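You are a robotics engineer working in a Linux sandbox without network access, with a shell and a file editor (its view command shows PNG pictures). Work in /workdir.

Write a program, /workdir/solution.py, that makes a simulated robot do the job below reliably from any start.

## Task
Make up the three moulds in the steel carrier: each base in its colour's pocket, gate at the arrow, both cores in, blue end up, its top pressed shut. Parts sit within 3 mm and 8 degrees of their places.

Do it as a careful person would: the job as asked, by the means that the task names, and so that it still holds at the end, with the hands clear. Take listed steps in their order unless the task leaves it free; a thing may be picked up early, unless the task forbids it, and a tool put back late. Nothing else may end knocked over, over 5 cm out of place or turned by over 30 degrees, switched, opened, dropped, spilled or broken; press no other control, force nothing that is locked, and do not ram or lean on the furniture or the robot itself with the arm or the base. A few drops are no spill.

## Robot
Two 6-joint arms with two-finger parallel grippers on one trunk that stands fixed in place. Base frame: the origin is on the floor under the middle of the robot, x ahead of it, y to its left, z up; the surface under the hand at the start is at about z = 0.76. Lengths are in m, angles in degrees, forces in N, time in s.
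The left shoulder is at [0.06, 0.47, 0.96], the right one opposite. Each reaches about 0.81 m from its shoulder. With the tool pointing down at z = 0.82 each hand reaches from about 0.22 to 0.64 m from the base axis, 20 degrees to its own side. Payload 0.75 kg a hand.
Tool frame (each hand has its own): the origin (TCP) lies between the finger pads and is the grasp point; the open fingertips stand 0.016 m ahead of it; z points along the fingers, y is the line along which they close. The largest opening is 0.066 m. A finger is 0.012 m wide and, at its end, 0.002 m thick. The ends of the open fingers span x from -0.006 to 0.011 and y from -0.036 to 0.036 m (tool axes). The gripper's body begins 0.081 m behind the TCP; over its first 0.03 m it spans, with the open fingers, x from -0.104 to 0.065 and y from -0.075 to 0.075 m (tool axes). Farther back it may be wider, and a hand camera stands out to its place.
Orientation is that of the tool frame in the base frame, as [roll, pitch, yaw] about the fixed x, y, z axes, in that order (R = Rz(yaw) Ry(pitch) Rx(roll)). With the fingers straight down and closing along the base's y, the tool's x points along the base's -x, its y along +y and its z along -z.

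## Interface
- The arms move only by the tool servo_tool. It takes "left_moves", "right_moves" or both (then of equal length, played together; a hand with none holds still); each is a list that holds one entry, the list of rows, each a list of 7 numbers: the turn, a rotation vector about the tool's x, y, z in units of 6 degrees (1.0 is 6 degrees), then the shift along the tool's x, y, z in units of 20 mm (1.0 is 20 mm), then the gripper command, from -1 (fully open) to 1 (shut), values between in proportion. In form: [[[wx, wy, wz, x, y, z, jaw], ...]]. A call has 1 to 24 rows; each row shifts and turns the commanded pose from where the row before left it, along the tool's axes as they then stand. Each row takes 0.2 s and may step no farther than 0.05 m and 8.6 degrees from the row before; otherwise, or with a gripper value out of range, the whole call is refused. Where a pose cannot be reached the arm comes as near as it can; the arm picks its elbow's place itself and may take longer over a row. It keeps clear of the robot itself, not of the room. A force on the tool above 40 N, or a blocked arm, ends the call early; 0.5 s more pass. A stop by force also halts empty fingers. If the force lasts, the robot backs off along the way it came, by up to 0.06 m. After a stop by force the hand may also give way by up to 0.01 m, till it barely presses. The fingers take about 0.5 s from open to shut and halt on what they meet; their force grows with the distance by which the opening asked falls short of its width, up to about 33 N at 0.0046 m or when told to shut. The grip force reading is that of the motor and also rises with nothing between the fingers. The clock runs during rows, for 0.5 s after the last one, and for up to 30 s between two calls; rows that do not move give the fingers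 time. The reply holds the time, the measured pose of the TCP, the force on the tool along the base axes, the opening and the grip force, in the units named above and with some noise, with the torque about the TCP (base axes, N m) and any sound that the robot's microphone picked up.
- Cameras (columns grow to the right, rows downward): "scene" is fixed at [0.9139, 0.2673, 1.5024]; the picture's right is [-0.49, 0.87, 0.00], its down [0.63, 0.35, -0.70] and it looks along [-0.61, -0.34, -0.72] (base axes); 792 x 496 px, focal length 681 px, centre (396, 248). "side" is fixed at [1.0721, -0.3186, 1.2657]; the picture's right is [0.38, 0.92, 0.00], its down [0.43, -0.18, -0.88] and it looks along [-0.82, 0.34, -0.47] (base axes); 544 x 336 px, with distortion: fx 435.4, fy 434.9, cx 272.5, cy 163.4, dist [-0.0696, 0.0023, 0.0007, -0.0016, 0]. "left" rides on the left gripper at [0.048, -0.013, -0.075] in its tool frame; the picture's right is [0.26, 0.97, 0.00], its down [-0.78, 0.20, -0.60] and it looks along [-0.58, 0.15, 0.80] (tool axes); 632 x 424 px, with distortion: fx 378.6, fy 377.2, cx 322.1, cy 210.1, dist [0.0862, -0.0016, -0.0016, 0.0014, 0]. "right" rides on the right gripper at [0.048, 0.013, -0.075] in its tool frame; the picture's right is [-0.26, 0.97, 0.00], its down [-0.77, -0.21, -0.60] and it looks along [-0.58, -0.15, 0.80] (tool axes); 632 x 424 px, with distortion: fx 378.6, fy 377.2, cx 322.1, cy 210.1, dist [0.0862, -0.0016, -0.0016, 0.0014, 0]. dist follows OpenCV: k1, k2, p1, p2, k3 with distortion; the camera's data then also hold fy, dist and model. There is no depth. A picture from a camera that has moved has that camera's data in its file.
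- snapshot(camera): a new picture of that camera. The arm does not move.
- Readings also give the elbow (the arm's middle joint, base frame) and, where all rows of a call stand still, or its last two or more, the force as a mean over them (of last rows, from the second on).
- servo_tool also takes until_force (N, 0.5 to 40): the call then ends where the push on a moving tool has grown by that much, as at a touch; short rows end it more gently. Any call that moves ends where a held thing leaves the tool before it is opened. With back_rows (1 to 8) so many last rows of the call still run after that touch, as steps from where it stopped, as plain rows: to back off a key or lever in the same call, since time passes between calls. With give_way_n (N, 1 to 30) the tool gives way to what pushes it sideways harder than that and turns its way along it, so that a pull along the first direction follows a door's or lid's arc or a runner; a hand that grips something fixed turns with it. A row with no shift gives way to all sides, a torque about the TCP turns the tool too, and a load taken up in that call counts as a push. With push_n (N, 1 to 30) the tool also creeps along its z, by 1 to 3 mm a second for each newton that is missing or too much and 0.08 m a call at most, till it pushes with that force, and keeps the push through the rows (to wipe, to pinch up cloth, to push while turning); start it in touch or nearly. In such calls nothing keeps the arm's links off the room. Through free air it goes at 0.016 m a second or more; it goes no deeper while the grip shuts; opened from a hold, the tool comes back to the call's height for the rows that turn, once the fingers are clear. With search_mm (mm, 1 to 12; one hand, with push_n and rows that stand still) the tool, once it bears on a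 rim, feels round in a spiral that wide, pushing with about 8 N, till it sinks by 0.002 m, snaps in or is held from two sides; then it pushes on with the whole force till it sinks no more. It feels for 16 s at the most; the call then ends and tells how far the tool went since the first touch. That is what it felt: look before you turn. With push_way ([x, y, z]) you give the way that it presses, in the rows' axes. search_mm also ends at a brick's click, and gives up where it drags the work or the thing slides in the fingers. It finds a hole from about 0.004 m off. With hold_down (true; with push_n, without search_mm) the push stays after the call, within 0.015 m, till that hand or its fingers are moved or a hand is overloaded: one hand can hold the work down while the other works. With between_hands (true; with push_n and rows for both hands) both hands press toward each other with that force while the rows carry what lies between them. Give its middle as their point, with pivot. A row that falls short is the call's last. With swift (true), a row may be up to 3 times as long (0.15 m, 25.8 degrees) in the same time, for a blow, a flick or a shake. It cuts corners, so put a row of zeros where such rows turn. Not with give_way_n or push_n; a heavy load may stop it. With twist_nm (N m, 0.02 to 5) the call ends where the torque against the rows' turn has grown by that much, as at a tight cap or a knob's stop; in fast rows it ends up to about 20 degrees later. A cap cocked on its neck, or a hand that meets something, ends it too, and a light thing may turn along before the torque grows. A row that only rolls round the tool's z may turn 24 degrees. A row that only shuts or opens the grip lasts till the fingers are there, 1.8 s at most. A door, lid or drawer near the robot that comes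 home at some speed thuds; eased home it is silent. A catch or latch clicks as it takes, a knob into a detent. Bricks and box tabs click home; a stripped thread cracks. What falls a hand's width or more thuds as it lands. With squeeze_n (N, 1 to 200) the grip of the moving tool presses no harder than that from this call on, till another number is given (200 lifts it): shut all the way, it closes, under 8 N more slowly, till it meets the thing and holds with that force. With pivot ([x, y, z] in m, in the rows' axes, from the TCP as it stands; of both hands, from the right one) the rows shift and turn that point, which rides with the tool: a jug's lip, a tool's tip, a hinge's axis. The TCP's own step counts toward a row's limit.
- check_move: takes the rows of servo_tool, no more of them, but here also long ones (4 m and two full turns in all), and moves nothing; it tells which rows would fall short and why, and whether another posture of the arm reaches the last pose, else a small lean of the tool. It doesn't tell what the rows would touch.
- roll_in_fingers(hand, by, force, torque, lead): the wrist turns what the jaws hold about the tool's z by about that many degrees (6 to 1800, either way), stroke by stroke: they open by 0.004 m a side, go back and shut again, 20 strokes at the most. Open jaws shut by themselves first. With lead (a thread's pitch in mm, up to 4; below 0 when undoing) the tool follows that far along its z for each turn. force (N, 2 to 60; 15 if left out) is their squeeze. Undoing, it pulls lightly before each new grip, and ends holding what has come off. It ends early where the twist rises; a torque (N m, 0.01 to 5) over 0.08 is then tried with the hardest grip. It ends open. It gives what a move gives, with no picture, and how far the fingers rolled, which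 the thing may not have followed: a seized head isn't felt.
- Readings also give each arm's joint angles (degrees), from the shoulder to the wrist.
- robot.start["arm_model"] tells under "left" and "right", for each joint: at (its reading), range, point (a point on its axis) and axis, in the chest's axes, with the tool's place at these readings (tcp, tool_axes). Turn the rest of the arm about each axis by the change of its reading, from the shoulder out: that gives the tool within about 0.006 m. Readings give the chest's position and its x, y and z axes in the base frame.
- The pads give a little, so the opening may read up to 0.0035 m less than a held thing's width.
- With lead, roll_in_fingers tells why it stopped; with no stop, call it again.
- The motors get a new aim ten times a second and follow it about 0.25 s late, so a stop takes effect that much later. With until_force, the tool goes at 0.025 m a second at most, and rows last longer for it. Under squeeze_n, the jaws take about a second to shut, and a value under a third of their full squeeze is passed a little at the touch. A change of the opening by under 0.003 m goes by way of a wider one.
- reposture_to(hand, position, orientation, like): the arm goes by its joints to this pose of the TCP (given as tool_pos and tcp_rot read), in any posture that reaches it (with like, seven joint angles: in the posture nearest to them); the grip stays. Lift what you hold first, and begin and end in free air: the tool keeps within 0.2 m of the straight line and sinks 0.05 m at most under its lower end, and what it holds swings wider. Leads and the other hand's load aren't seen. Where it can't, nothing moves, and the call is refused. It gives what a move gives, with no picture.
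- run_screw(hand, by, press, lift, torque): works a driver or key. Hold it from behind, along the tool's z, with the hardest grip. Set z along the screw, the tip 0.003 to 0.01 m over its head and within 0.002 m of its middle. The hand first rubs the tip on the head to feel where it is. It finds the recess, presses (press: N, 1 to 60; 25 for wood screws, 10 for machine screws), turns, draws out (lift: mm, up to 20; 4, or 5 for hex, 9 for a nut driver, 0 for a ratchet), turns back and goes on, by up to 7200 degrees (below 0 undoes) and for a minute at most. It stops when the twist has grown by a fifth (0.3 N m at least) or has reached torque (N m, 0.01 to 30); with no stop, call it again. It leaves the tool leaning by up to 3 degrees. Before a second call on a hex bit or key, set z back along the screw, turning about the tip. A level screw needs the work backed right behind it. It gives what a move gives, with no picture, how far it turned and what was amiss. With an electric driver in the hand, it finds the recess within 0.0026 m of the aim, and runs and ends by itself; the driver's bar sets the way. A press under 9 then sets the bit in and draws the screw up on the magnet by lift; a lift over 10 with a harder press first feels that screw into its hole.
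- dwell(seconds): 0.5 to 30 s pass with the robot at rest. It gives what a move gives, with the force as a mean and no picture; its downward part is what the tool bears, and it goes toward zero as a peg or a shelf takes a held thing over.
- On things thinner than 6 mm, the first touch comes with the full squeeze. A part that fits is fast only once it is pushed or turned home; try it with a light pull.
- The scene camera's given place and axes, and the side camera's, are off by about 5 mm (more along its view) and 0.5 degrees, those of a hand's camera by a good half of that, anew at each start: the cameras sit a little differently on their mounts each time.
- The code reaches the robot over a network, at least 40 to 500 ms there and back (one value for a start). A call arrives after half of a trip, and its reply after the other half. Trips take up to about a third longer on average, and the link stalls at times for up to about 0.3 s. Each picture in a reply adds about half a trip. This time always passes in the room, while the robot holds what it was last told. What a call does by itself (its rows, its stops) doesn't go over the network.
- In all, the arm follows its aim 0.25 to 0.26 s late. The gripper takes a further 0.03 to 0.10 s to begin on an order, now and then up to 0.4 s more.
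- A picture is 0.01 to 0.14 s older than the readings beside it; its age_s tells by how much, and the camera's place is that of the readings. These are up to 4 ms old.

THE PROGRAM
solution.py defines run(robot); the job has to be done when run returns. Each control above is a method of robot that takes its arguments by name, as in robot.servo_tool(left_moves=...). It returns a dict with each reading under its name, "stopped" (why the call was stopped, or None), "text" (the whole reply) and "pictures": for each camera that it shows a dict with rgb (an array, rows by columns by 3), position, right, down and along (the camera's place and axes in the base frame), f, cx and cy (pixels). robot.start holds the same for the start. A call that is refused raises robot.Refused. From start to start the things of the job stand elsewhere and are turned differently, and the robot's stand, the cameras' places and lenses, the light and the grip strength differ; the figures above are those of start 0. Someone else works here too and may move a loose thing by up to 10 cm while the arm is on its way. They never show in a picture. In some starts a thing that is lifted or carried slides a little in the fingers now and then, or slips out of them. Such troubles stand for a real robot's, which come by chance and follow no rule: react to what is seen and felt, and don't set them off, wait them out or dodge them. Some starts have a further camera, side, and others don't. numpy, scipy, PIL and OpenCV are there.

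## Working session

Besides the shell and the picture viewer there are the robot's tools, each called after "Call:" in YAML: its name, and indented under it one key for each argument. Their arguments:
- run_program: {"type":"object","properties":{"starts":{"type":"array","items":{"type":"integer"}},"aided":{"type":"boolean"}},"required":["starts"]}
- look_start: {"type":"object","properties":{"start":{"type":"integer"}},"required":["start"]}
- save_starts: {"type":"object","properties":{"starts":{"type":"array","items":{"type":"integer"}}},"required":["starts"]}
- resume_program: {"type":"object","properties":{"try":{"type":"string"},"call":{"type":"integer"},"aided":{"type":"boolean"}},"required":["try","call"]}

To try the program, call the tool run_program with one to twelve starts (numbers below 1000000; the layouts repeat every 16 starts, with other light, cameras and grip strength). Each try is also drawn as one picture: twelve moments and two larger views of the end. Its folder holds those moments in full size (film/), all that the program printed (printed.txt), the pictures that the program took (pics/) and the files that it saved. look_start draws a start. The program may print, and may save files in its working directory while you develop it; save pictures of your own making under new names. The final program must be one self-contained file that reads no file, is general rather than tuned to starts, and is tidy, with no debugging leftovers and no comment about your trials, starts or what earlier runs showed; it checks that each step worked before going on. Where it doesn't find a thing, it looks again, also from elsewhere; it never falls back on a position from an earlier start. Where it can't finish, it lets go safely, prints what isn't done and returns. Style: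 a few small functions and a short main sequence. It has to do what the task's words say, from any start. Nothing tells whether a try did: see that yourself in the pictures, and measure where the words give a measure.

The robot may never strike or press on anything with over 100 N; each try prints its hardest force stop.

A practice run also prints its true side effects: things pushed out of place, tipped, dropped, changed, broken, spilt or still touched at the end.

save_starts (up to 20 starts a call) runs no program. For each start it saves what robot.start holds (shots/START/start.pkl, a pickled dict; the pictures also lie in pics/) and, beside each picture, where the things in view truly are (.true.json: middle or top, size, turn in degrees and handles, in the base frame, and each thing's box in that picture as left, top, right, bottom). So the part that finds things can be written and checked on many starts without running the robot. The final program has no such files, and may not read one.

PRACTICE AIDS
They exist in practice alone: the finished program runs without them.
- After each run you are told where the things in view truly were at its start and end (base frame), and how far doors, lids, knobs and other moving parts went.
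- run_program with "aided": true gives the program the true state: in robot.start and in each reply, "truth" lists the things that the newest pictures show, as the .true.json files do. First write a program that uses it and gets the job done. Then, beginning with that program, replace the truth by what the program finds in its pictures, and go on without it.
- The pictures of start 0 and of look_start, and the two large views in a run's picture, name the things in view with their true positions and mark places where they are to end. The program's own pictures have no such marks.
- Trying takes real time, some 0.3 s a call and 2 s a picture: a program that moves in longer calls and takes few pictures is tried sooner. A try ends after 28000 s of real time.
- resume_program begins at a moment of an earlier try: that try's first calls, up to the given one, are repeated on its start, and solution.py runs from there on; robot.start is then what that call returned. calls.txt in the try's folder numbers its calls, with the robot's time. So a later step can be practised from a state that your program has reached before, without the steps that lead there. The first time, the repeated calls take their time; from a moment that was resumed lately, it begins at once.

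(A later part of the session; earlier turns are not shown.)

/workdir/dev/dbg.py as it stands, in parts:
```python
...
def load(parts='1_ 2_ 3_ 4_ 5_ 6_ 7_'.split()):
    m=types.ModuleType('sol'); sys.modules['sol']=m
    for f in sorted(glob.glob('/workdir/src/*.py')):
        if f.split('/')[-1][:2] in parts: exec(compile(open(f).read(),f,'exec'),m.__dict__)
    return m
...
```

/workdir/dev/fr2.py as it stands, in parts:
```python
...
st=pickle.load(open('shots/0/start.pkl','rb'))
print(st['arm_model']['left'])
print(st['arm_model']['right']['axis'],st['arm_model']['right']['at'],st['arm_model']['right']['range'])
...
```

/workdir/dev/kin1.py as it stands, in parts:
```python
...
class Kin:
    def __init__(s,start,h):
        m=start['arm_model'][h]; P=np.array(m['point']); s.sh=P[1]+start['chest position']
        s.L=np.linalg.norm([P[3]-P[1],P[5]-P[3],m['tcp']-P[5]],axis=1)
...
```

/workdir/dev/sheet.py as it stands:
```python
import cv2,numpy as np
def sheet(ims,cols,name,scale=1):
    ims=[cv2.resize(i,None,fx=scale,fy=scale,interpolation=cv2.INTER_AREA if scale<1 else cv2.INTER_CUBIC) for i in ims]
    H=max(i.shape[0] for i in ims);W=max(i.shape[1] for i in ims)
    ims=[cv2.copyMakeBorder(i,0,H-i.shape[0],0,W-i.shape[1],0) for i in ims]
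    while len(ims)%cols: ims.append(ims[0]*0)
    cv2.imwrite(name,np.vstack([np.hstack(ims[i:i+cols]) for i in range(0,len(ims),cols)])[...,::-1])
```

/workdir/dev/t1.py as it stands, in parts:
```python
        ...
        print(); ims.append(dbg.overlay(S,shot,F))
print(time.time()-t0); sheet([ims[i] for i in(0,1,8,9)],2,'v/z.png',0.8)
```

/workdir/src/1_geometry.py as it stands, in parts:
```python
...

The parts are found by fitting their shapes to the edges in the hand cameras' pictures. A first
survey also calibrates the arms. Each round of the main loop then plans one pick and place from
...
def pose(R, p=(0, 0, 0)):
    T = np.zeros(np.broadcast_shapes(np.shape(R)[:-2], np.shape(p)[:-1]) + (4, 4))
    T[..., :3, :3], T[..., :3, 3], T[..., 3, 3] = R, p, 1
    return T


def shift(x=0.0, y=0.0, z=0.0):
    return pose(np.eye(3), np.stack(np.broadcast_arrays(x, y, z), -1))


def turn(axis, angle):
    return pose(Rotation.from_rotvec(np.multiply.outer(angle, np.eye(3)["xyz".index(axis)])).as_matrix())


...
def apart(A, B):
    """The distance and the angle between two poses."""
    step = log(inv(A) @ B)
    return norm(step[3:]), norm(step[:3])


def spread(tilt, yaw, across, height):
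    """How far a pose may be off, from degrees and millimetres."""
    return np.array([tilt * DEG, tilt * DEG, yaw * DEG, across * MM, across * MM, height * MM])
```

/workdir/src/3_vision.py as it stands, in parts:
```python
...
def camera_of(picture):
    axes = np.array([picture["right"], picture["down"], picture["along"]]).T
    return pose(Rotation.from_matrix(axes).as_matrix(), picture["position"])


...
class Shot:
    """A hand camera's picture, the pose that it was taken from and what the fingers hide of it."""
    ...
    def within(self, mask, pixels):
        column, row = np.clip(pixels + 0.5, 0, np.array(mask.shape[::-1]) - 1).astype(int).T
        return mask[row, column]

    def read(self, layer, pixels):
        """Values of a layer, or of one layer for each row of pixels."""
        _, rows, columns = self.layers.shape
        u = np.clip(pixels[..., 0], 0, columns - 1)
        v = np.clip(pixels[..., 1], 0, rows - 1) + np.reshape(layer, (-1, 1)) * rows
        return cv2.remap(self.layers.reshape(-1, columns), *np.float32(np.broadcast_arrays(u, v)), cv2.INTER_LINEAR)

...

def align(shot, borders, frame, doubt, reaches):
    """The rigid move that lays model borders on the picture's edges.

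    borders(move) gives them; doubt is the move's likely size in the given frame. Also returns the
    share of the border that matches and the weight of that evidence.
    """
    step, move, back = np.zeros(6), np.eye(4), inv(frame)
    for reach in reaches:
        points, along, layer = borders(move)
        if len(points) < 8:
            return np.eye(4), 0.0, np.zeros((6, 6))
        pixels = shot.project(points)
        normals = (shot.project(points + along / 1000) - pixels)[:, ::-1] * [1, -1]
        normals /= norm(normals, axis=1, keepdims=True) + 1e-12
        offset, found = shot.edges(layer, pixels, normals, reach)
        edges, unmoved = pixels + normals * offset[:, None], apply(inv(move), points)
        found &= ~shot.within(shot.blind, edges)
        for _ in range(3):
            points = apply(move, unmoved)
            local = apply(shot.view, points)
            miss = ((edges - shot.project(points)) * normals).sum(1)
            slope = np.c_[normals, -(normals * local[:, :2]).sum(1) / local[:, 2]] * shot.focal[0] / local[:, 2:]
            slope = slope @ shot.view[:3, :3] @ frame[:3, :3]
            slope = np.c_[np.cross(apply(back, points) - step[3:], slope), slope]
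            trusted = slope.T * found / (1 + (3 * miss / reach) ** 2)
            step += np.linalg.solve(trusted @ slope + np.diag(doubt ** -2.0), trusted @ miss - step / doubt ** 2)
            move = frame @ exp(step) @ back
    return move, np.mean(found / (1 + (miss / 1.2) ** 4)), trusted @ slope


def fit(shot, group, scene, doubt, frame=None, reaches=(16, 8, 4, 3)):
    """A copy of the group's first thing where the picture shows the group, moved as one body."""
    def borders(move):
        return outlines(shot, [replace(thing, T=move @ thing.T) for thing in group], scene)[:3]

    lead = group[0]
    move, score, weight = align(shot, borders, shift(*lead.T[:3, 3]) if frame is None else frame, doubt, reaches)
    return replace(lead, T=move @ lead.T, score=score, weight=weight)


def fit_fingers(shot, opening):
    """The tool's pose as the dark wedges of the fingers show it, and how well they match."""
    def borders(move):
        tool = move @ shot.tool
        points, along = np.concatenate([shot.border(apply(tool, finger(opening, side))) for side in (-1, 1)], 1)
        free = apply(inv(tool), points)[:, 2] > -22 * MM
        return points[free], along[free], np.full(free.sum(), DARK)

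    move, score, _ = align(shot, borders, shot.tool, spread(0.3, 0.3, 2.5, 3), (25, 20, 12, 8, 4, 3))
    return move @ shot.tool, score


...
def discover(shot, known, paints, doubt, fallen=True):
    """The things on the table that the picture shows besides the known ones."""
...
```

```bash
cd /workdir; python3 - <<'E'
p='src/3_vision.py'; s=open(p).read()
s=s.replace("def align(shot, borders, frame, doubt, reaches):","def align(shot, borders, blind, frame, doubt, reaches):")
s=s.replace("found &= ~shot.within(shot.blind, edges)","found &= ~shot.within(blind, edges)")
s=s.replace("""    move, score, weight = align(shot, borders, shift(*lead.T[:3, 3]) if frame is None else frame, doubt, reaches)
""","""    frame = shift(*lead.T[:3, 3]) if frame is None else frame
    move, score, weight = align(shot, borders, shot.blind, frame, doubt, reaches)
""")
s=s.replace("""    move, score, _ = align(shot, borders, shot.tool, spread(0.3, 0.3, 2.5, 3), (25, 20, 12, 8, 4, 3))
""","""    nothing = np.zeros_like(shot.blind)
    move, score, _ = align(shot, borders, nothing, shot.tool, spread(0.3, 0.3, 2.5, 3), (25, 20, 12, 8, 4, 3))
""")
open(p,'w').write(s)
p='dev/t1.py'; s=open(p).read()
s=s.replace("ims[i] for i in(0,1,8,9)","ims[i] for i in(0,2,7,20)")
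open(p,'w').write(s)
E
python3 dev/t1.py | cut -c1-32 | paste - - - -
```

```text
0 left 0.99 [ 3.5 -3.5 -4.6] cas	0 right 0.98 [ 4.6  0.2 -1.4] to	1 left 0.93 [ 5.2 -0.8 -1.2] cas	1 right 1.00 [ 0.4  0.3 -0.8] to
2 left 0.99 [ 1.6 -0.6  3.2] cas	2 right 0.87 [1.6 1.2 0.7] 	3 left 0.97 [-1.1  1.8  2.4] cas	3 right 0.97 [ 0.7 -2.4  4.1] 
4 left 0.97 [-3.2 -1.6 -0.8] cas	4 right 0.99 [ 1.9 -0.7 -2.1] to	5 left 0.91 [ 1.2  1.6 -9.8] cas	5 right 0.98 [-3.8  0.6  3.6] to
6 left 0.98 [ 3.2 -2.6 -3.4] cas	6 right 0.99 [-2.7 -1.   4.4] to	7 left 0.98 [-0.4  3.5 -1.6] cas	7 right 0.97 [ 1.2 -0.9  3.5] to
8 left 0.99 [-1.  -0.4  0.3] cas	8 right 0.99 [-0.7 -3.5 -2. ] to	9 left 0.98 [-1.2  0.5 -0.5] cas	9 right 1.00 [-1.3 -0.7  7.1] to
10 left 0.99 [-0.9  1.9 -2.3] 	10 right 0.92 [-3.   3.2  3.4] t	11 left 0.98 [-1.1 -1.   0.1] ca	11 right 0.79 [ 4.3  1.  -1.1] 
12 left 0.99 [1.3 2.3 0.8] cast 	12 right 1.00 [ 0.1  0.4 -0.5] t	13 left 0.97 [-2.5  0.7  5.1] ca	13 right 0.99 [-2.8 -1.3  2.8] t
14 left 0.98 [1.3 2.4 0.4] cast 	14 right 0.94 [ 2.1  1.3 -2. ] t	15 left 0.96 [-0.7  1.2  2.8] ca	15 right 0.86 [-0.7 -0.2 -5.6] t
15.04198932647705			
```

View /workdir/v/z.png

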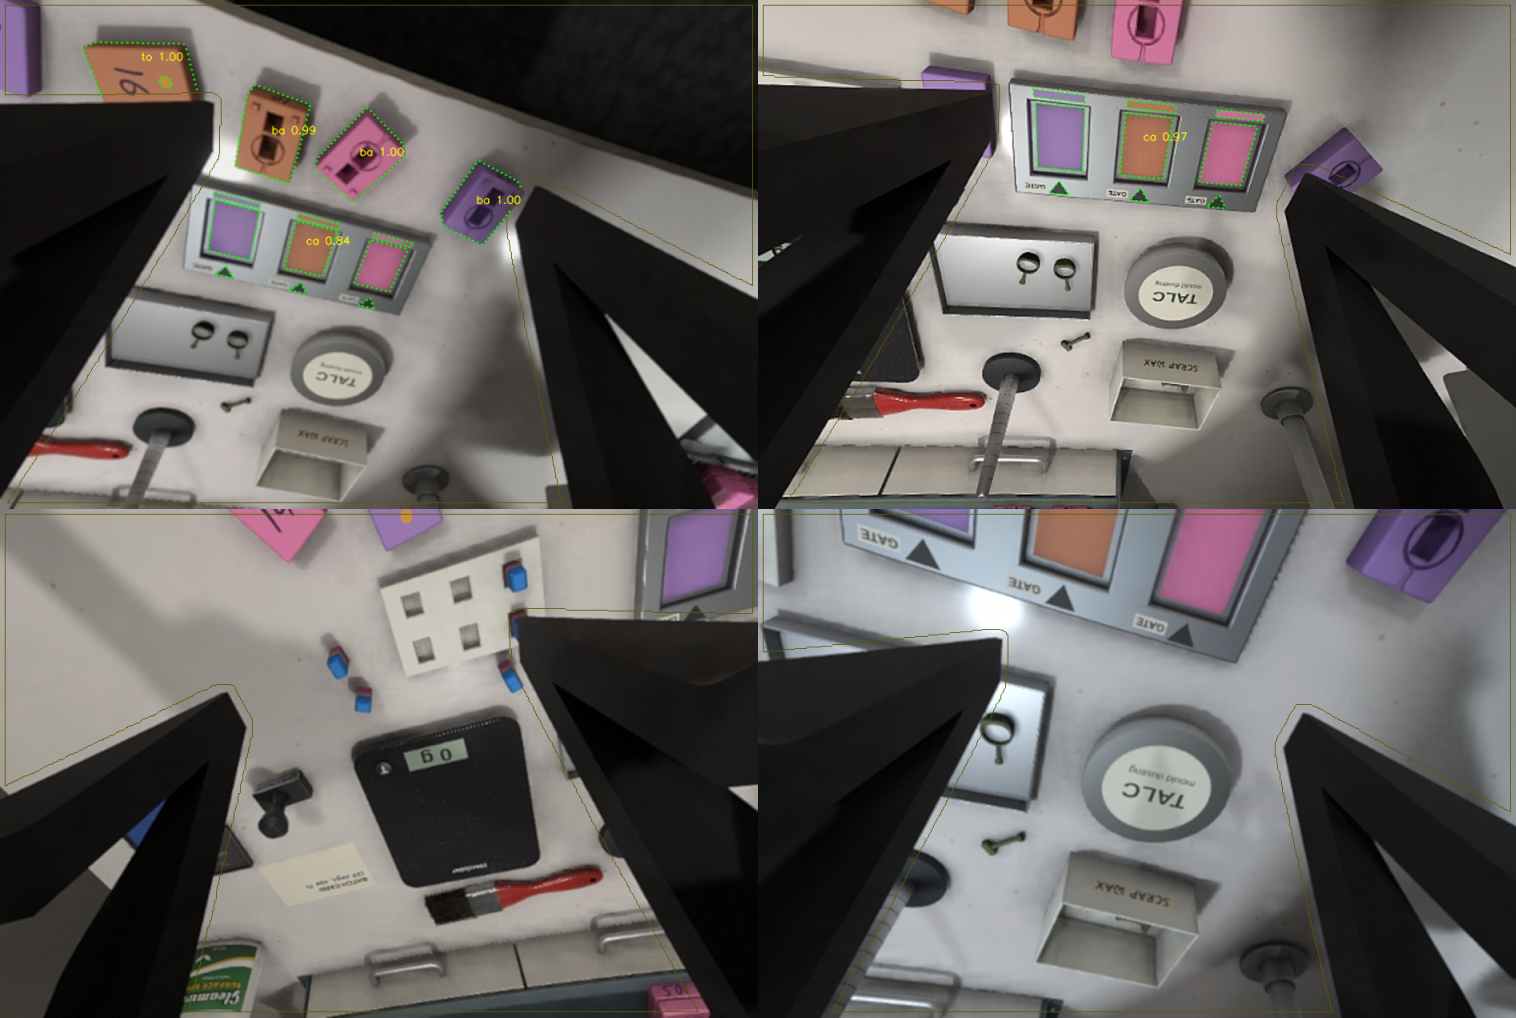

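```bash
cd /workdir/src && cat > 4_arm.py <<'E'
# ---------------------------------------------------------------- the arms

DOWN = turn("y", np.pi)                                 # fingers down, camera looking ahead
FLANGE = turn("y", -np.pi / 2) @ DOWN
ROW_UNITS = np.array([6 * DEG] * 3 + [20 * MM] * 3)
JOINT_LOW = np.array([-120, -100, 16, -75, 18, -168]) * DEG
JOINT_HIGH = np.array([120, -10.5, 150, 75, 121, 168]) * DEG
# Likely size of an arm's errors: joint offsets, bending under load, camera mount, shoulder's place.
ERROR_SIZES = np.r_[np.array([1.5, 1.5, 1.5, 3, 3, 3, 0.7, 1.2, 0.7]) * DEG, spread(0.4, 0.4, 2.5, 3), [2 * MM] * 3]
WIDE_OPEN = 66 * MM


class Arm:
    """One arm. Its joints are heading, shoulder, elbow, forearm roll, wrist pitch and wrist roll."""

    def __init__(self, robot, side):
        model = robot.start["arm_model"][side]
        joints = np.array(model["point"])
        self.robot, self.side, self.sign = robot, side, 1 if side == "left" else -1
        self.shoulder = joints[1] + robot.start["chest position"]
        self.links = norm([joints[3] - joints[1], joints[5] - joints[3], model["tcp"] - joints[5]], axis=1)
        self.take(robot.start)
        self.given_mount = self.mount = inv(self.forward(self.q)) @ camera_of(robot.start["pictures"][side])
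        self.errors = np.zeros(len(ERROR_SIZES))
        self.aim, self.jaw = self.q, WIDE_OPEN
        self.extra_lead = np.zeros((2, 6))

    def take(self, reply):
        turned = Rotation.from_euler("xyz", reply[f"{self.side}_tcp_rot"], degrees=True).as_matrix()
        self.q = self.inverse(pose(turned, reply[f"{self.side}_tool_pos"]))
        self.opening = reply[f"{self.side}_gripper_width"]
        self.reply = reply

    def forward(self, q):
        q, (upper, fore, hand) = np.moveaxis(q, -1, 0), self.links
        return (shift(*self.shoulder) @ turn("z", q[0]) @ turn("y", q[1]) @ shift(upper) @ turn("y", q[2]) @ shift(fore)
                @ turn("x", q[3]) @ turn("y", q[4]) @ turn("x", q[5]) @ shift(hand) @ FLANGE)

    def inverse(self, T):
        upper, fore, hand = self.links
        x, y, z = np.moveaxis(T[..., :3, 3] - hand * T[..., :3, 2] - self.shoulder, -1, 0)
        elbow = np.arccos(np.clip((x * x + y * y + z * z - upper ** 2 - fore ** 2) / (2 * upper * fore), -1, 1))
        heading = np.arctan2(y, x)
        pitch = -np.arctan2(z, np.hypot(x, y)) - np.arctan2(fore * np.sin(elbow), upper + fore * np.cos(elbow))
        W = turn("y", -pitch - elbow) @ turn("z", -heading) @ T @ FLANGE.T
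        return np.stack([heading, pitch, elbow, np.arctan2(W[..., 1, 0], -W[..., 2, 0]),
                         np.arccos(np.clip(W[..., 0, 0], -1, 1)), np.arctan2(W[..., 0, 1], W[..., 0, 2])], -1)

    @staticmethod
    def misreading(q, errors):
        """By how much the joints truly stand beyond their readings q."""
        upper, fore, hand = np.cos([q[..., 1], q[..., 1] + q[..., 2], q[..., 1] + q[..., 2] + q[..., 4]])
        bending = np.stack([upper + fore - 1.6, fore - 0.8, hand], -1) * errors[6:9]
        return errors[:6] + bending @ np.eye(6)[[1, 2, 4]]

    def camera(self, q, errors=None):
        errors = self.errors if errors is None else errors
        return shift(*errors[15:]) @ self.forward(q + self.misreading(q, errors)) @ exp(errors[9:15]) @ self.given_mount

    @property
    def tool(self):
        """The true pose of the tool."""
        return self.camera(self.q) @ inv(self.mount)

    def joints(self, T):
        """The readings at which the tool truly has the pose T."""
        true = self.inverse(shift(*-self.errors[15:]) @ T @ self.mount @ inv(exp(self.errors[9:15]) @ self.given_mount))
        return true - self.misreading(true - self.misreading(true, self.errors), self.errors)

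    def room(self, T):
        """How far the joints are from their limits at the pose T; below zero it is out of reach."""
        q = self.joints(T)
        return np.minimum(q - JOINT_LOW, JOINT_HIGH - q).min(-1)

    def lead(self, q, way):
        """How far the command has to lie beyond q against weight and friction, for joints going that way."""
        lever = self.links[0] * np.cos(q[1]) + self.links[1] * np.cos(q[1] + q[2])
        sag = np.array([0, 2.9 * lever, 0.27, 0, 0.05, 0]) * DEG
        friction = np.array([0.2, 0.35 + 1.5 * lever, 0.42, 0.25, 0.3, 0.25]) * DEG
        return way * friction - sag + np.where(way > 0, *self.extra_lead) * abs(way)

    def send(self, aims, **options):
        """Plays commanded joint angles as rows; tells whether they ran to their end."""
        path = [self.aim]
        for aim in aims:
            distance, angle = apart(self.forward(path[-1]), self.forward(aim))
            path += list(np.linspace(path[-1], aim, 2 + int(max(distance / 0.045, angle / (7.8 * DEG))))[1:])
        poses = self.forward(np.array(path))
        rows = np.c_[log(inv(poses[:-1]) @ poses[1:]) / ROW_UNITS, np.full(len(path) - 1, 1 - 2 * self.jaw / WIDE_OPEN)]
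        for first in range(0, len(rows), 24):
            self.take(self.robot.servo_tool(**{f"{self.side}_moves": [rows[first:first + 24].tolist()]}, **options))
            if self.reply["stopped"]:
                self.aim = self.q + self.lead(self.q, 0)
                return False
        self.aim = path[-1]
        return True

    def go(self, T, pace=20 * MM, free=True):
        """Moves the tool to T, easing out. In free air it learns the joints' friction as it goes."""
        start, goal = self.q, self.joints(T)
        way = np.sign(goal - start) * (abs(goal - start) > 0.05 * DEG)
        count = 2 + int(max(apart(self.tool, T)[0] / pace, abs(goal - start).max() / (6 * DEG)))
        path = np.linspace(start, goal, 2)[0] + np.outer(np.sin(np.linspace(0, np.pi / 2, count + 1)[1:]), goal - start)
        if not self.send([np.where(way, q + self.lead(q, way), self.aim) for q in path]):
            return False
        if free:
            self.extra_lead = np.clip(self.extra_lead + 0.7 * (goal - self.q) * [way > 0, way < 0], -DEG, DEG)
        return True

    def settle(self, T, within=0.5 * MM, tries=5):
        """Goes to T and corrects until the tool reads that it is there."""
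        for _ in range(tries):
            now = self.tool
            miss = now[:3, 3] - T[:3, 3]
            if norm(miss * [1, 1, 0.4]) < within and apart(now, T)[1] < 0.6 * DEG:
                break
            if not self.go(T):
                return False
        return True

    def swing(self, T):
        """Goes to T through free air by the joints, which also makes the command known anew."""
        goal = self.joints(T)
        self.aim = goal + self.lead(goal, 0)
        aim = self.forward(self.aim)
        self.take(self.robot.reposture_to(hand=self.side, position=aim[:3, 3].tolist(),
                                          orientation=Rotation.from_matrix(aim[:3, :3]).as_euler("xyz", True).tolist()))

    def open_to(self, opening):
        self.jaw = min(opening, WIDE_OPEN)
        return self.send([self.aim])

    def picture(self):
        """A new picture from the hand's camera; the joint readings are renewed from its place."""
        picture = self.robot.snapshot(camera=self.side)["pictures"][self.side]
        self.q = self.inverse(camera_of(picture) @ inv(self.given_mount))
        return picture

    def shot(self, picture, opening):
        camera = self.camera(self.inverse(camera_of(picture) @ inv(self.given_mount)))
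        return Shot(picture, camera, camera @ inv(self.mount), opening)

    def viewpoint(self, x, y, height, heading, lean=0):
        """A tool pose that shows the table at x, y; heading and lean are in degrees."""
        facing = turn("z", heading * DEG) @ turn("y", lean * DEG) @ DOWN
        return shift(x, y, TABLE) @ facing @ shift(0.3 * height - 0.015, z=-height)

    def park(self):
        self.go(shift(0.30, 0.36 * self.sign, TABLE + 0.24) @ DOWN, 30 * MM)


E
cat > 5_bench.py <<'E'
# ---------------------------------------------------------------- what is known of the table

# The left hand's views: x, y, height, heading, lean. The right hand's are their mirror images.
VIEWS = [(0.40, 0.12, 0.21, 0, 12), (0.38, 0.30, 0.21, 10, 15), (0.42, 0.24, 0.18, -90, 0),
         (0.40, 0.03, 0.19, -75, -15), (0.46, 0.12, 0.17, -20, -20), (0.38, 0.14, 0.15, 70, -10),
         (0.40, 0.18, 0.18, -170, 10), (0.34, 0.08, 0.13, -130, 0), (0.44, 0.10, 0.12, -45, 0)]


def sighting(arm, shot, thing):
    """What one picture tells about an arm's errors: joints, thing, its pose from the camera, weight."""
    axes = np.kron(np.eye(2), thing.T[:3, :3])
    doubt = inv(axes.T @ thing.weight @ axes + np.eye(6)) + np.diag(spread(0.4, 0.15, 0.3, 0.4) ** 2)
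    return arm, arm.q, (thing.kind, thing.colour), shot.view @ thing.T, np.linalg.cholesky(inv(doubt)).T


def calibrate(arms, sightings):
    """Finds the arms' errors with which all sighted things lie still and flat on the table."""
    owners, q, names, seen, weights = zip(*sightings)
    q, seen, weights, count = np.array(q), np.array(seen), np.array(weights), len(arms) * len(ERROR_SIZES)
    which = np.unique([" ".join(name) for name in names], return_inverse=True)[1]

    def poses(scaled):
        cameras = [arm.camera(q, errors * ERROR_SIZES) for arm, errors in zip(arms, scaled.reshape(len(arms), -1))]
        return np.array([cameras[arms.index(arm)][k] for k, arm in enumerate(owners)]) @ seen

    def misses(guess):
        x, y, yaw = guess[count:].reshape(-1, 3)[which].T
        steps = log(inv(poses(guess[:count])) @ shift(x, y, TABLE) @ turn("z", yaw))
        return np.r_[(weights @ steps[..., None]).ravel(), guess[:count]]

    scaled = np.concatenate([arm.errors / ERROR_SIZES for arm in arms])
    now = poses(scaled)
    places = np.c_[now[:, :2, 3], now[:, :2, 0]]
    places = [np.median(places[which == k], 0) for k in range(which.max() + 1)]
    guess = np.r_[scaled, np.ravel([(x, y, np.arctan2(sin, cos)) for x, y, cos, sin in places])]
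    for loss in "soft_l1", "cauchy":
        guess = least_squares(misses, guess, loss=loss, f_scale=2.5, x_scale="jac", max_nfev=25).x
    for arm, errors in zip(arms, guess[:count].reshape(len(arms), -1)):
        arm.errors = errors * ERROR_SIZES
    return misses(guess)


def survey(arms):
    """Shows both hands the table, finds their fingers and errors, and returns the pictures."""
    sightings, pictures = [], []
    for arm in arms:
        arm.swing(shift(0.30, 0.36 * arm.sign, TABLE + 0.24) @ DOWN)
    for arm in arms:
        mounts = []
        for x, y, height, heading, lean in VIEWS:
            arm.go(arm.viewpoint(x, y * arm.sign, height, heading * arm.sign, lean), 30 * MM)
            pictures.append((arm, arm.picture()))
            shot = arm.shot(pictures[-1][1], arm.opening)
            tool, score = fit_fingers(shot, arm.opening)
            if score > 0.8:
                mounts.append(log(inv(shot.view @ tool) @ inv(arm.given_mount)))
                arm.mount = exp(np.median(mounts, 0)) @ arm.given_mount
            sightings += [sighting(arm, shot, thing) for thing in discover(shot, [], POCKETS, spread(4, 20, 20, 20), False)]
        arm.park()
    calibrate(arms, sightings)
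    return pictures, sightings


E
cat > /workdir/dev/t2.py <<'E'
import sys;sys.path.insert(0,'/workdir/dev')
import dbg,pickle,numpy as np
S=dbg.load()
class R: start=pickle.load(open('/workdir/shots/0/start.pkl','rb'))
np.set_printoptions(precision=1,suppress=True,linewidth=200)
for h in('left','right'):
    a=S.Arm(R,h); print(np.degrees(a.q))
    for x,y,z,hd,l in S.VIEWS:
        T=a.viewpoint(x,y*a.sign,z,hd*a.sign,l); print(T[:3,3]*1000,np.degrees(a.joints(T)),np.degrees(a.room(T)).round(1))
E
cd /workdir; python3 dev/t2.py
```

```text
[-60.  -65.6  58.9  -0.   97.4 -60. ]
[396.7 120.  975.4] [-42.8 -45.2  46.4  -8.2  97.6 -43.2] 23.4
[387.9 301.4 975.3] [-22.8 -66.9  81.   -8.1  88.6 -31.7] 32.4
[420. 279. 940.] [-27.9 -66.   85.3  -0.   70.6  62.1] 34.0
[376.8 116.7 932.7] [-45.  -61.3  81.2  -8.9  57.3  34. ] 38.7
[373.6 151.5 907.4] [-49.8 -66.2  95.   14.   44.5 -38.4] 26.5
[361.   87.8 902.5] [ -55.1  -45.1   60.1    8.3   80.9 -126.8] 34.6
[407.  181.2 944. ] [-43.3 -62.   79.3   8.7  66.9 123.7] 38.0
[355.4  98.4 890. ] [-51.5 -50.6  71.4  -0.   69.2  78.5] 40.1
[425.2 114.8 880. ] [-44.2 -43.2  60.5   0.   72.6   0.8] 32.7
[ 50.9 -67.   64.1   0.1  93.5  50.8]
[ 396.7 -120.   975.4] [ 42.8 -45.2  46.4   8.2  97.6  43.2] 23.4
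[ 387.9 -301.4  975.3] [ 22.9 -66.9  80.9   8.1  88.6  31.8] 32.4
[ 420. -279.  940.] [ 28.  -66.   85.3   0.   70.6 -62. ] 34.0
[ 376.8 -116.7  932.7] [ 45.  -61.2  81.2   8.8  57.3 -34. ] 38.8
[ 373.6 -151.5  907.4] [ 49.8 -66.2  94.9 -14.   44.5  38.4] 26.5
[361.  -87.8 902.5] [ 55.1 -45.1  60.   -8.3  81.  126.8] 34.6
[ 407.  -181.2  944. ] [  43.3  -62.    79.3   -8.7   66.9 -123.7] 38.0
[355.4 -98.4 890. ] [ 51.5 -50.5  71.3   0.   69.2 -78.5] 40.0
[ 425.2 -114.8  880. ] [ 44.2 -43.2  60.5  -0.   72.7  -0.8] 32.7
```

```bash
cd /workdir; sed -i 's/(0.44, 0.10, 0.12, -45, 0)\]/(0.475, 0.05, 0.12, -45, 0)]/' src/5_bench.py; cat > solution.py <<'E'
import sys;sys.path.insert(0,'/workdir/dev')
import dbg,pickle,numpy as np,time
S=dbg.load()
np.set_printoptions(precision=2,suppress=True,linewidth=200)
def run(robot):
    f=open('log.txt','w')
    arms=[S.Arm(robot,h) for h in('left','right')]; t0=time.process_time()
    pics,si=S.survey(arms)
    print('clock',arms[1].reply['clock'],'cpu',time.process_time()-t0,len(si))
    pickle.dump(dict(start=robot.start,pics=[(a.side,p) for a,p in pics]),open('survey.pkl','wb'))
    rng=np.random.default_rng(1); L=[]
    for a in arms:
        for k,(x,y,hd,l) in enumerate([(0.42,0.2,0,0),(0.45,0.1,0,0),(0.36,0.0,60,0),(0.48,0.05,0,-20),(0.38,0.15,-90,0)]):
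            T=S.shift(x,y*a.sign,0.87)@S.turn('z',hd*a.sign*S.DEG)@S.turn('y',l*S.DEG)@S.DOWN
            a.go(S.shift(z=0.04)@T)
            for st in range(3):
                T=S.shift(*rng.normal(0,0.0015,2),-0.008)@T
                for i in range(4):
                    q0=a.q; a.go(T); e=(a.tool[:3,3]-T[:3,3])*1000; dq=np.degrees(a.q-a.joints(T))
                    print(a.side[0],k,st,i,e,dq,np.degrees(a.joints(T)-q0),file=f); L.append((a.side,k,st,i,e,dq,q0,a.q,a.aim,a.joints(T),a.reply['clock']))
        print(a.side,np.degrees(a.extra_lead)); a.park()
    pickle.dump(L,open('settle.pkl','wb'))
E
```

```text
(no output)
```

Call:
run_program:
  starts: [0,3,9,11]

```text
start 0: the program ran to its end; ended at 314 s after 176 calls; force stops 0; side effects: none; picture: runs/006_start0/film.png
truly, at the start (base frame, m): steel mould carrier middle [0.496, 0.126, 0.767], turned -89.0 degrees; pink mould base middle [0.379, 0.142, 0.774], turned 63.0 degrees; broad blue-tipped core middle [0.526, -0.075, 0.781], turned -90.0 degrees; narrow blue-tipped core middle [0.486, -0.075, 0.781], turned -90.0 degrees; brown mould base middle [0.386, 0.068, 0.774], turned -90.0 degrees; broad blue-tipped core middle [0.569, -0.142, 0.776], turned 137.0 degrees; narrow blue-tipped core middle [0.486, -0.115, 0.781], turned -90.0 degrees; purple mould base middle [0.389, 0.263, 0.774], turned -100.0 degrees; broad blue-tipped core middle [0.535, -0.303, 0.776], turned -128.0 degrees; narrow blue-tipped core middle [0.44, -0.047, 0.776], turned -11.0 degrees; pink mould top middle [0.459, -0.266, 0.77], turned -105.0 degrees; brown mould top middle [0.374, -0.028, 0.77], turned 20.0 degrees; purple mould top middle [0.382, -0.122, 0.77], turned -94.0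 degrees; core stand middle [0.506, -0.115, 0.767], turned -90.0 degrees; bench scale tare button middle [0.634, -0.225, 0.779], slid to -0.0 (shut 0.0, open 0.002)
truly, at the end (base frame, m): steel mould carrier middle [0.496, 0.126, 0.767], turned -89.0 degrees; pink mould base middle [0.379, 0.142, 0.774], turned 63.0 degrees; broad blue-tipped core middle [0.526, -0.075, 0.781], turned -90.0 degrees; narrow blue-tipped core middle [0.486, -0.075, 0.781], turned -90.0 degrees; brown mould base middle [0.386, 0.068, 0.774], turned -90.0 degrees; broad blue-tipped core middle [0.569, -0.142, 0.776], turned 137.0 degrees; narrow blue-tipped core middle [0.486, -0.115, 0.781], turned -90.0 degrees; purple mould base middle [0.389, 0.263, 0.774], turned -100.0 degrees; broad blue-tipped core middle [0.535, -0.303, 0.776], turned -128.0 degrees; narrow blue-tipped core middle [0.44, -0.047, 0.776], turned -11.0 degrees; pink mould top middle [0.459, -0.266, 0.77], turned -105.0 degrees; brown mould top middle [0.374, -0.028, 0.77], turned 20.0 degrees; purple mould top middle [0.382, -0.122, 0.77], turned -94.0 degrees; core stand middle [0.506, -0.115, 0.767], turned -90.0 degrees; rubber stamp middle [0.64, -0.34, 0.796], turned -84.0 degrees; bench scale tare button middle [0.634, -0.225, 0.779], slid to -0.0 (shut 0.0, open 0.002)
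truly, parts that move: bench scale tare button slides from 0 (shut) to 2 (open) mm: -0 at the start, -0 to -0 on the way, -0 at the end
clock 114.5 cpu 10.074518729000001 39
left [[-0.13  0.23 -0.34 -0.18  0.12 -0.31]
 [-0.01  0.14 -0.36  0.14  0.29  0.07]]
right [[-0.11  0.25 -0.35 -0.16 -0.12 -0.18]
 [ 0.03 -0.32 -0.05  0.04  0.59  0.28]]

start 3: the program ran to its end; ended at 282 s after 176 calls; force stops 0; side effects: none; picture: runs/006_start3/film.png
truly, at the start (base frame, m): steel mould carrier middle [0.422, 0.131, 0.767], turned -91.0 degrees; pink mould base middle [0.324, 0.158, 0.774], turned 165.0 degrees; broad blue-tipped core middle [0.426, -0.075, 0.781], turned -90.0 degrees; narrow blue-tipped core middle [0.386, -0.075, 0.781], turned -90.0 degrees; brown mould base middle [0.319, 0.01, 0.774], turned -77.0 degrees; broad blue-tipped core middle [0.471, -0.088, 0.776], turned -71.0 degrees; narrow blue-tipped core middle [0.317, -0.066, 0.776], turned -75.0 degrees; purple mould base middle [0.279, 0.327, 0.774], turned -62.0 degrees; broad blue-tipped core middle [0.414, -0.229, 0.776], turned -79.0 degrees; narrow blue-tipped core middle [0.455, -0.22, 0.776], turned 156.0 degrees; pink mould top middle [0.289, -0.234, 0.77], turned 121.0 degrees; brown mould top middle [0.239, -0.024, 0.77], turned 8.0 degrees; purple mould top middle [0.306, -0.146, 0.77], turned -81.0 degrees; core stand middle [0.406, -0.115, 0.767], turned -90.0 degrees; bench scale tare button middle [0.534, -0.225, 0.779], slid to -0.0 (shut 0.0, open 0.002); wax ring middle [0.541, 0.04, 0.767], turned -104.0 degrees
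truly, at the end (base frame, m): steel mould carrier middle [0.422, 0.131, 0.767], turned -91.0 degrees; pink mould base middle [0.324, 0.158, 0.774], turned 165.0 degrees; broad blue-tipped core middle [0.426, -0.075, 0.781], turned -90.0 degrees; narrow blue-tipped core middle [0.386, -0.075, 0.781], turned -90.0 degrees; brown mould base middle [0.319, 0.01, 0.774], turned -77.0 degrees; broad blue-tipped core middle [0.471, -0.088, 0.776], turned -71.0 degrees; narrow blue-tipped core middle [0.317, -0.066, 0.776], turned -75.0 degrees; purple mould base middle [0.279, 0.327, 0.774], turned -62.0 degrees; broad blue-tipped core middle [0.414, -0.229, 0.776], turned -79.0 degrees; narrow blue-tipped core middle [0.455, -0.22, 0.776], turned 156.0 degrees; pink mould top middle [0.289, -0.234, 0.77], turned 121.0 degrees; brown mould top middle [0.239, -0.024, 0.77], turned 8.0 degrees; purple mould top middle [0.306, -0.146, 0.77], turned -81.0 degrees; rubber stamp middle [0.54, -0.34, 0.796], turned -84.0 degrees; bench scale tare button middle [0.534, -0.225, 0.779], slid to -0.0 (shut 0.0, open 0.002); core stand middle [0.406, -0.115, 0.767], turned -90.0 degrees
truly, parts that move: bench scale tare button slides from 0 (shut) to 2 (open) mm: -0 at the start, -0 to -0 on the way, -0 at the end
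clock 105.3 cpu 9.366280988 26
left [[-0.05  0.13  0.08 -0.14  0.12 -0.17]
 [ 0.04 -0.23 -0.3   0.19 -0.15  0.12]]
right [[ 0.01 -0.08 -0.07 -0.05 -0.35 -0.05]
 [ 0.06 -0.35  0.4   0.38  0.09  0.01]]

start 9: the program ran to its end; ended at 282 s after 176 calls; force stops 0; side effects: none; picture: runs/006_start9/film.png
truly, at the start (base frame, m): steel mould carrier middle [0.458, 0.16, 0.767], turned -83.0 degrees; pink mould base middle [0.309, 0.207, 0.774], turned -6.0 degrees; broad blue-tipped core middle [0.516, 0.001, 0.776], turned -131.0 degrees; narrow blue-tipped core middle [0.388, -0.076, 0.776], turned -59.0 degrees; brown mould base middle [0.326, 0.102, 0.774], turned -34.0 degrees; broad blue-tipped core middle [0.508, -0.058, 0.776], turned -122.0 degrees; narrow blue-tipped core middle [0.436, -0.065, 0.781], turned -90.0 degrees; purple mould base middle [0.345, 0.378, 0.774], turned -24.0 degrees; broad blue-tipped core middle [0.533, -0.098, 0.769], turned 86.0 degrees; narrow blue-tipped core middle [0.39, -0.108, 0.776], turned 73.0 degrees; pink mould top middle [0.404, -0.195, 0.77], turned -95.0 degrees; brown mould top middle [0.344, 0.006, 0.77], turned -90.0 degrees; purple mould top middle [0.326, -0.098, 0.77], turned 167.0 degrees; core stand middle [0.456, -0.065, 0.767], turned -90.0 degrees; wax ring middle [0.591, 0.09, 0.767], turned -104.0 degrees; wax ring middle [0.596, 0.131, 0.767], turned -82.0 degrees
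truly, at the end (base frame, m): steel mould carrier middle [0.458, 0.16, 0.767], turned -83.0 degrees; pink mould base middle [0.309, 0.207, 0.774], turned -6.0 degrees; broad blue-tipped core middle [0.516, 0.001, 0.776], turned -131.0 degrees; narrow blue-tipped core middle [0.388, -0.076, 0.776], turned -59.0 degrees; brown mould base middle [0.326, 0.102, 0.774], turned -34.0 degrees; broad blue-tipped core middle [0.508, -0.058, 0.776], turned -122.0 degrees; narrow blue-tipped core middle [0.436, -0.065, 0.781], turned -90.0 degrees; purple mould base middle [0.345, 0.378, 0.774], turned -24.0 degrees; broad blue-tipped core middle [0.533, -0.098, 0.769], turned 86.0 degrees; narrow blue-tipped core middle [0.39, -0.108, 0.776], turned 73.0 degrees; pink mould top middle [0.404, -0.195, 0.77], turned -95.0 degrees; brown mould top middle [0.344, 0.006, 0.77], turned -90.0 degrees; purple mould top middle [0.326, -0.098, 0.77], turned 167.0 degrees; rubber stamp middle [0.59, -0.29, 0.796], turned -84.0 degrees; ink pad middle [0.62, -0.43, 0.768], turned -90.0 degrees; talc tin lid middle [0.595, 0.25, 0.778], turned -90.0 degrees
truly, parts that move: bench scale tare button slides from 0 (shut) to 2 (open) mm: -0 at the start, -0 to -0 on the way, -0 at the end
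clock 104.9 cpu 9.506892207 33
left [[-0.08  0.16 -0.27 -0.15 -0.15 -0.19]
 [ 0.02  0.03  0.09  0.09  0.12  0.13]]
right [[-0.22  0.04 -0.14 -0.2   0.27 -0.37]
 [-0.17 -0.27  0.13  0.18  0.38 -0.01]]

start 11: the program ran to its end; ended at 269 s after 176 calls; force stops 0; side effects: none; picture: runs/006_start11/film.png
truly, at the start (base frame, m): steel mould carrier middle [0.411, 0.083, 0.767], turned -92.0 degrees; pink mould base middle [0.311, 0.181, 0.774], turned -1.0 degrees; broad blue-tipped core middle [0.469, -0.092, 0.776], turned -104.0 degrees; narrow blue-tipped core middle [0.386, -0.075, 0.781], turned -90.0 degrees; brown mould base middle [0.275, 0.057, 0.774], turned -92.0 degrees; broad blue-tipped core middle [0.426, -0.115, 0.781], turned -90.0 degrees; narrow blue-tipped core middle [0.386, -0.115, 0.781], turned -90.0 degrees; purple mould base middle [0.322, 0.282, 0.774], turned -64.0 degrees; broad blue-tipped core middle [0.47, -0.221, 0.776], turned 145.0 degrees; narrow blue-tipped core middle [0.419, -0.191, 0.766], turned 161.0 degrees; pink mould top middle [0.29, -0.202, 0.77], turned 145.0 degrees; brown mould top middle [0.287, -0.014, 0.77], turned -76.0 degrees; purple mould top middle [0.288, -0.107, 0.77], turned -106.0 degrees; bench scale tare button middle [0.534, -0.225, 0.779], slid to -0.0 (shut 0.0, open 0.002); core stand middle [0.406, -0.115, 0.767], turned -90.0 degrees; rubber stamp middle [0.54, -0.34, 0.796], turned -84.0 degrees
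truly, at the end (base frame, m): steel mould carrier middle [0.411, 0.083, 0.767], turned -92.0 degrees; pink mould base middle [0.311, 0.181, 0.774], turned -1.0 degrees; broad blue-tipped core middle [0.469, -0.092, 0.776], turned -104.0 degrees; narrow blue-tipped core middle [0.386, -0.075, 0.781], turned -90.0 degrees; brown mould base middle [0.275, 0.057, 0.774], turned -92.0 degrees; broad blue-tipped core middle [0.426, -0.115, 0.781], turned -90.0 degrees; narrow blue-tipped core middle [0.386, -0.115, 0.781], turned -90.0 degrees; purple mould base middle [0.322, 0.282, 0.774], turned -64.0 degrees; broad blue-tipped core middle [0.47, -0.221, 0.776], turned 145.0 degrees; narrow blue-tipped core middle [0.419, -0.191, 0.766], turned 161.0 degrees; pink mould top middle [0.29, -0.202, 0.77], turned 145.0 degrees; brown mould top middle [0.287, -0.014, 0.77], turned -76.0 degrees; purple mould top middle [0.288, -0.107, 0.77], turned -106.0 degrees; power switch middle [0.495, 0.472, 0.964], turned to 90.0 degrees (shut 0.0, open 90.0); emergency stop middle [0.505, 0.463, 1.057], slid to 0.0 (shut 0.0, open 0.007); heat key middle [0.547, 0.51, 0.989], slid to -0.0 (shut 0.0, open 0.002)
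truly, parts that move: bench scale tare button slides from 0 (shut) to 2 (open) mm: -0 at the start, -0 to -0 on the way, -0 at the end; power switch turns from 0 (shut) to 90 (open) degrees: 90 at the start, 90 to 90 on the way, 90 at the end; emergency stop slides from 0 (shut) to 7 (open) mm: 0 at the start, 0 to 0 on the way, 0 at the end; heat key slides from 0 (shut) to 2 (open) mm: -0 at the start, -0 to -0 on the way, -0 at the end
clock 101.6 cpu 8.930015562000001 24
left [[-0.11 -0.17  0.12  0.06 -0.17 -0.03]
 [ 0.11 -0.08  0.05  0.36  0.19  0.01]]
right [[-0.12 -0.23  0.25  0.01 -0.3  -0.19]
 [ 0.08 -0.3   0.26  0.3   0.19  0.15]]
```

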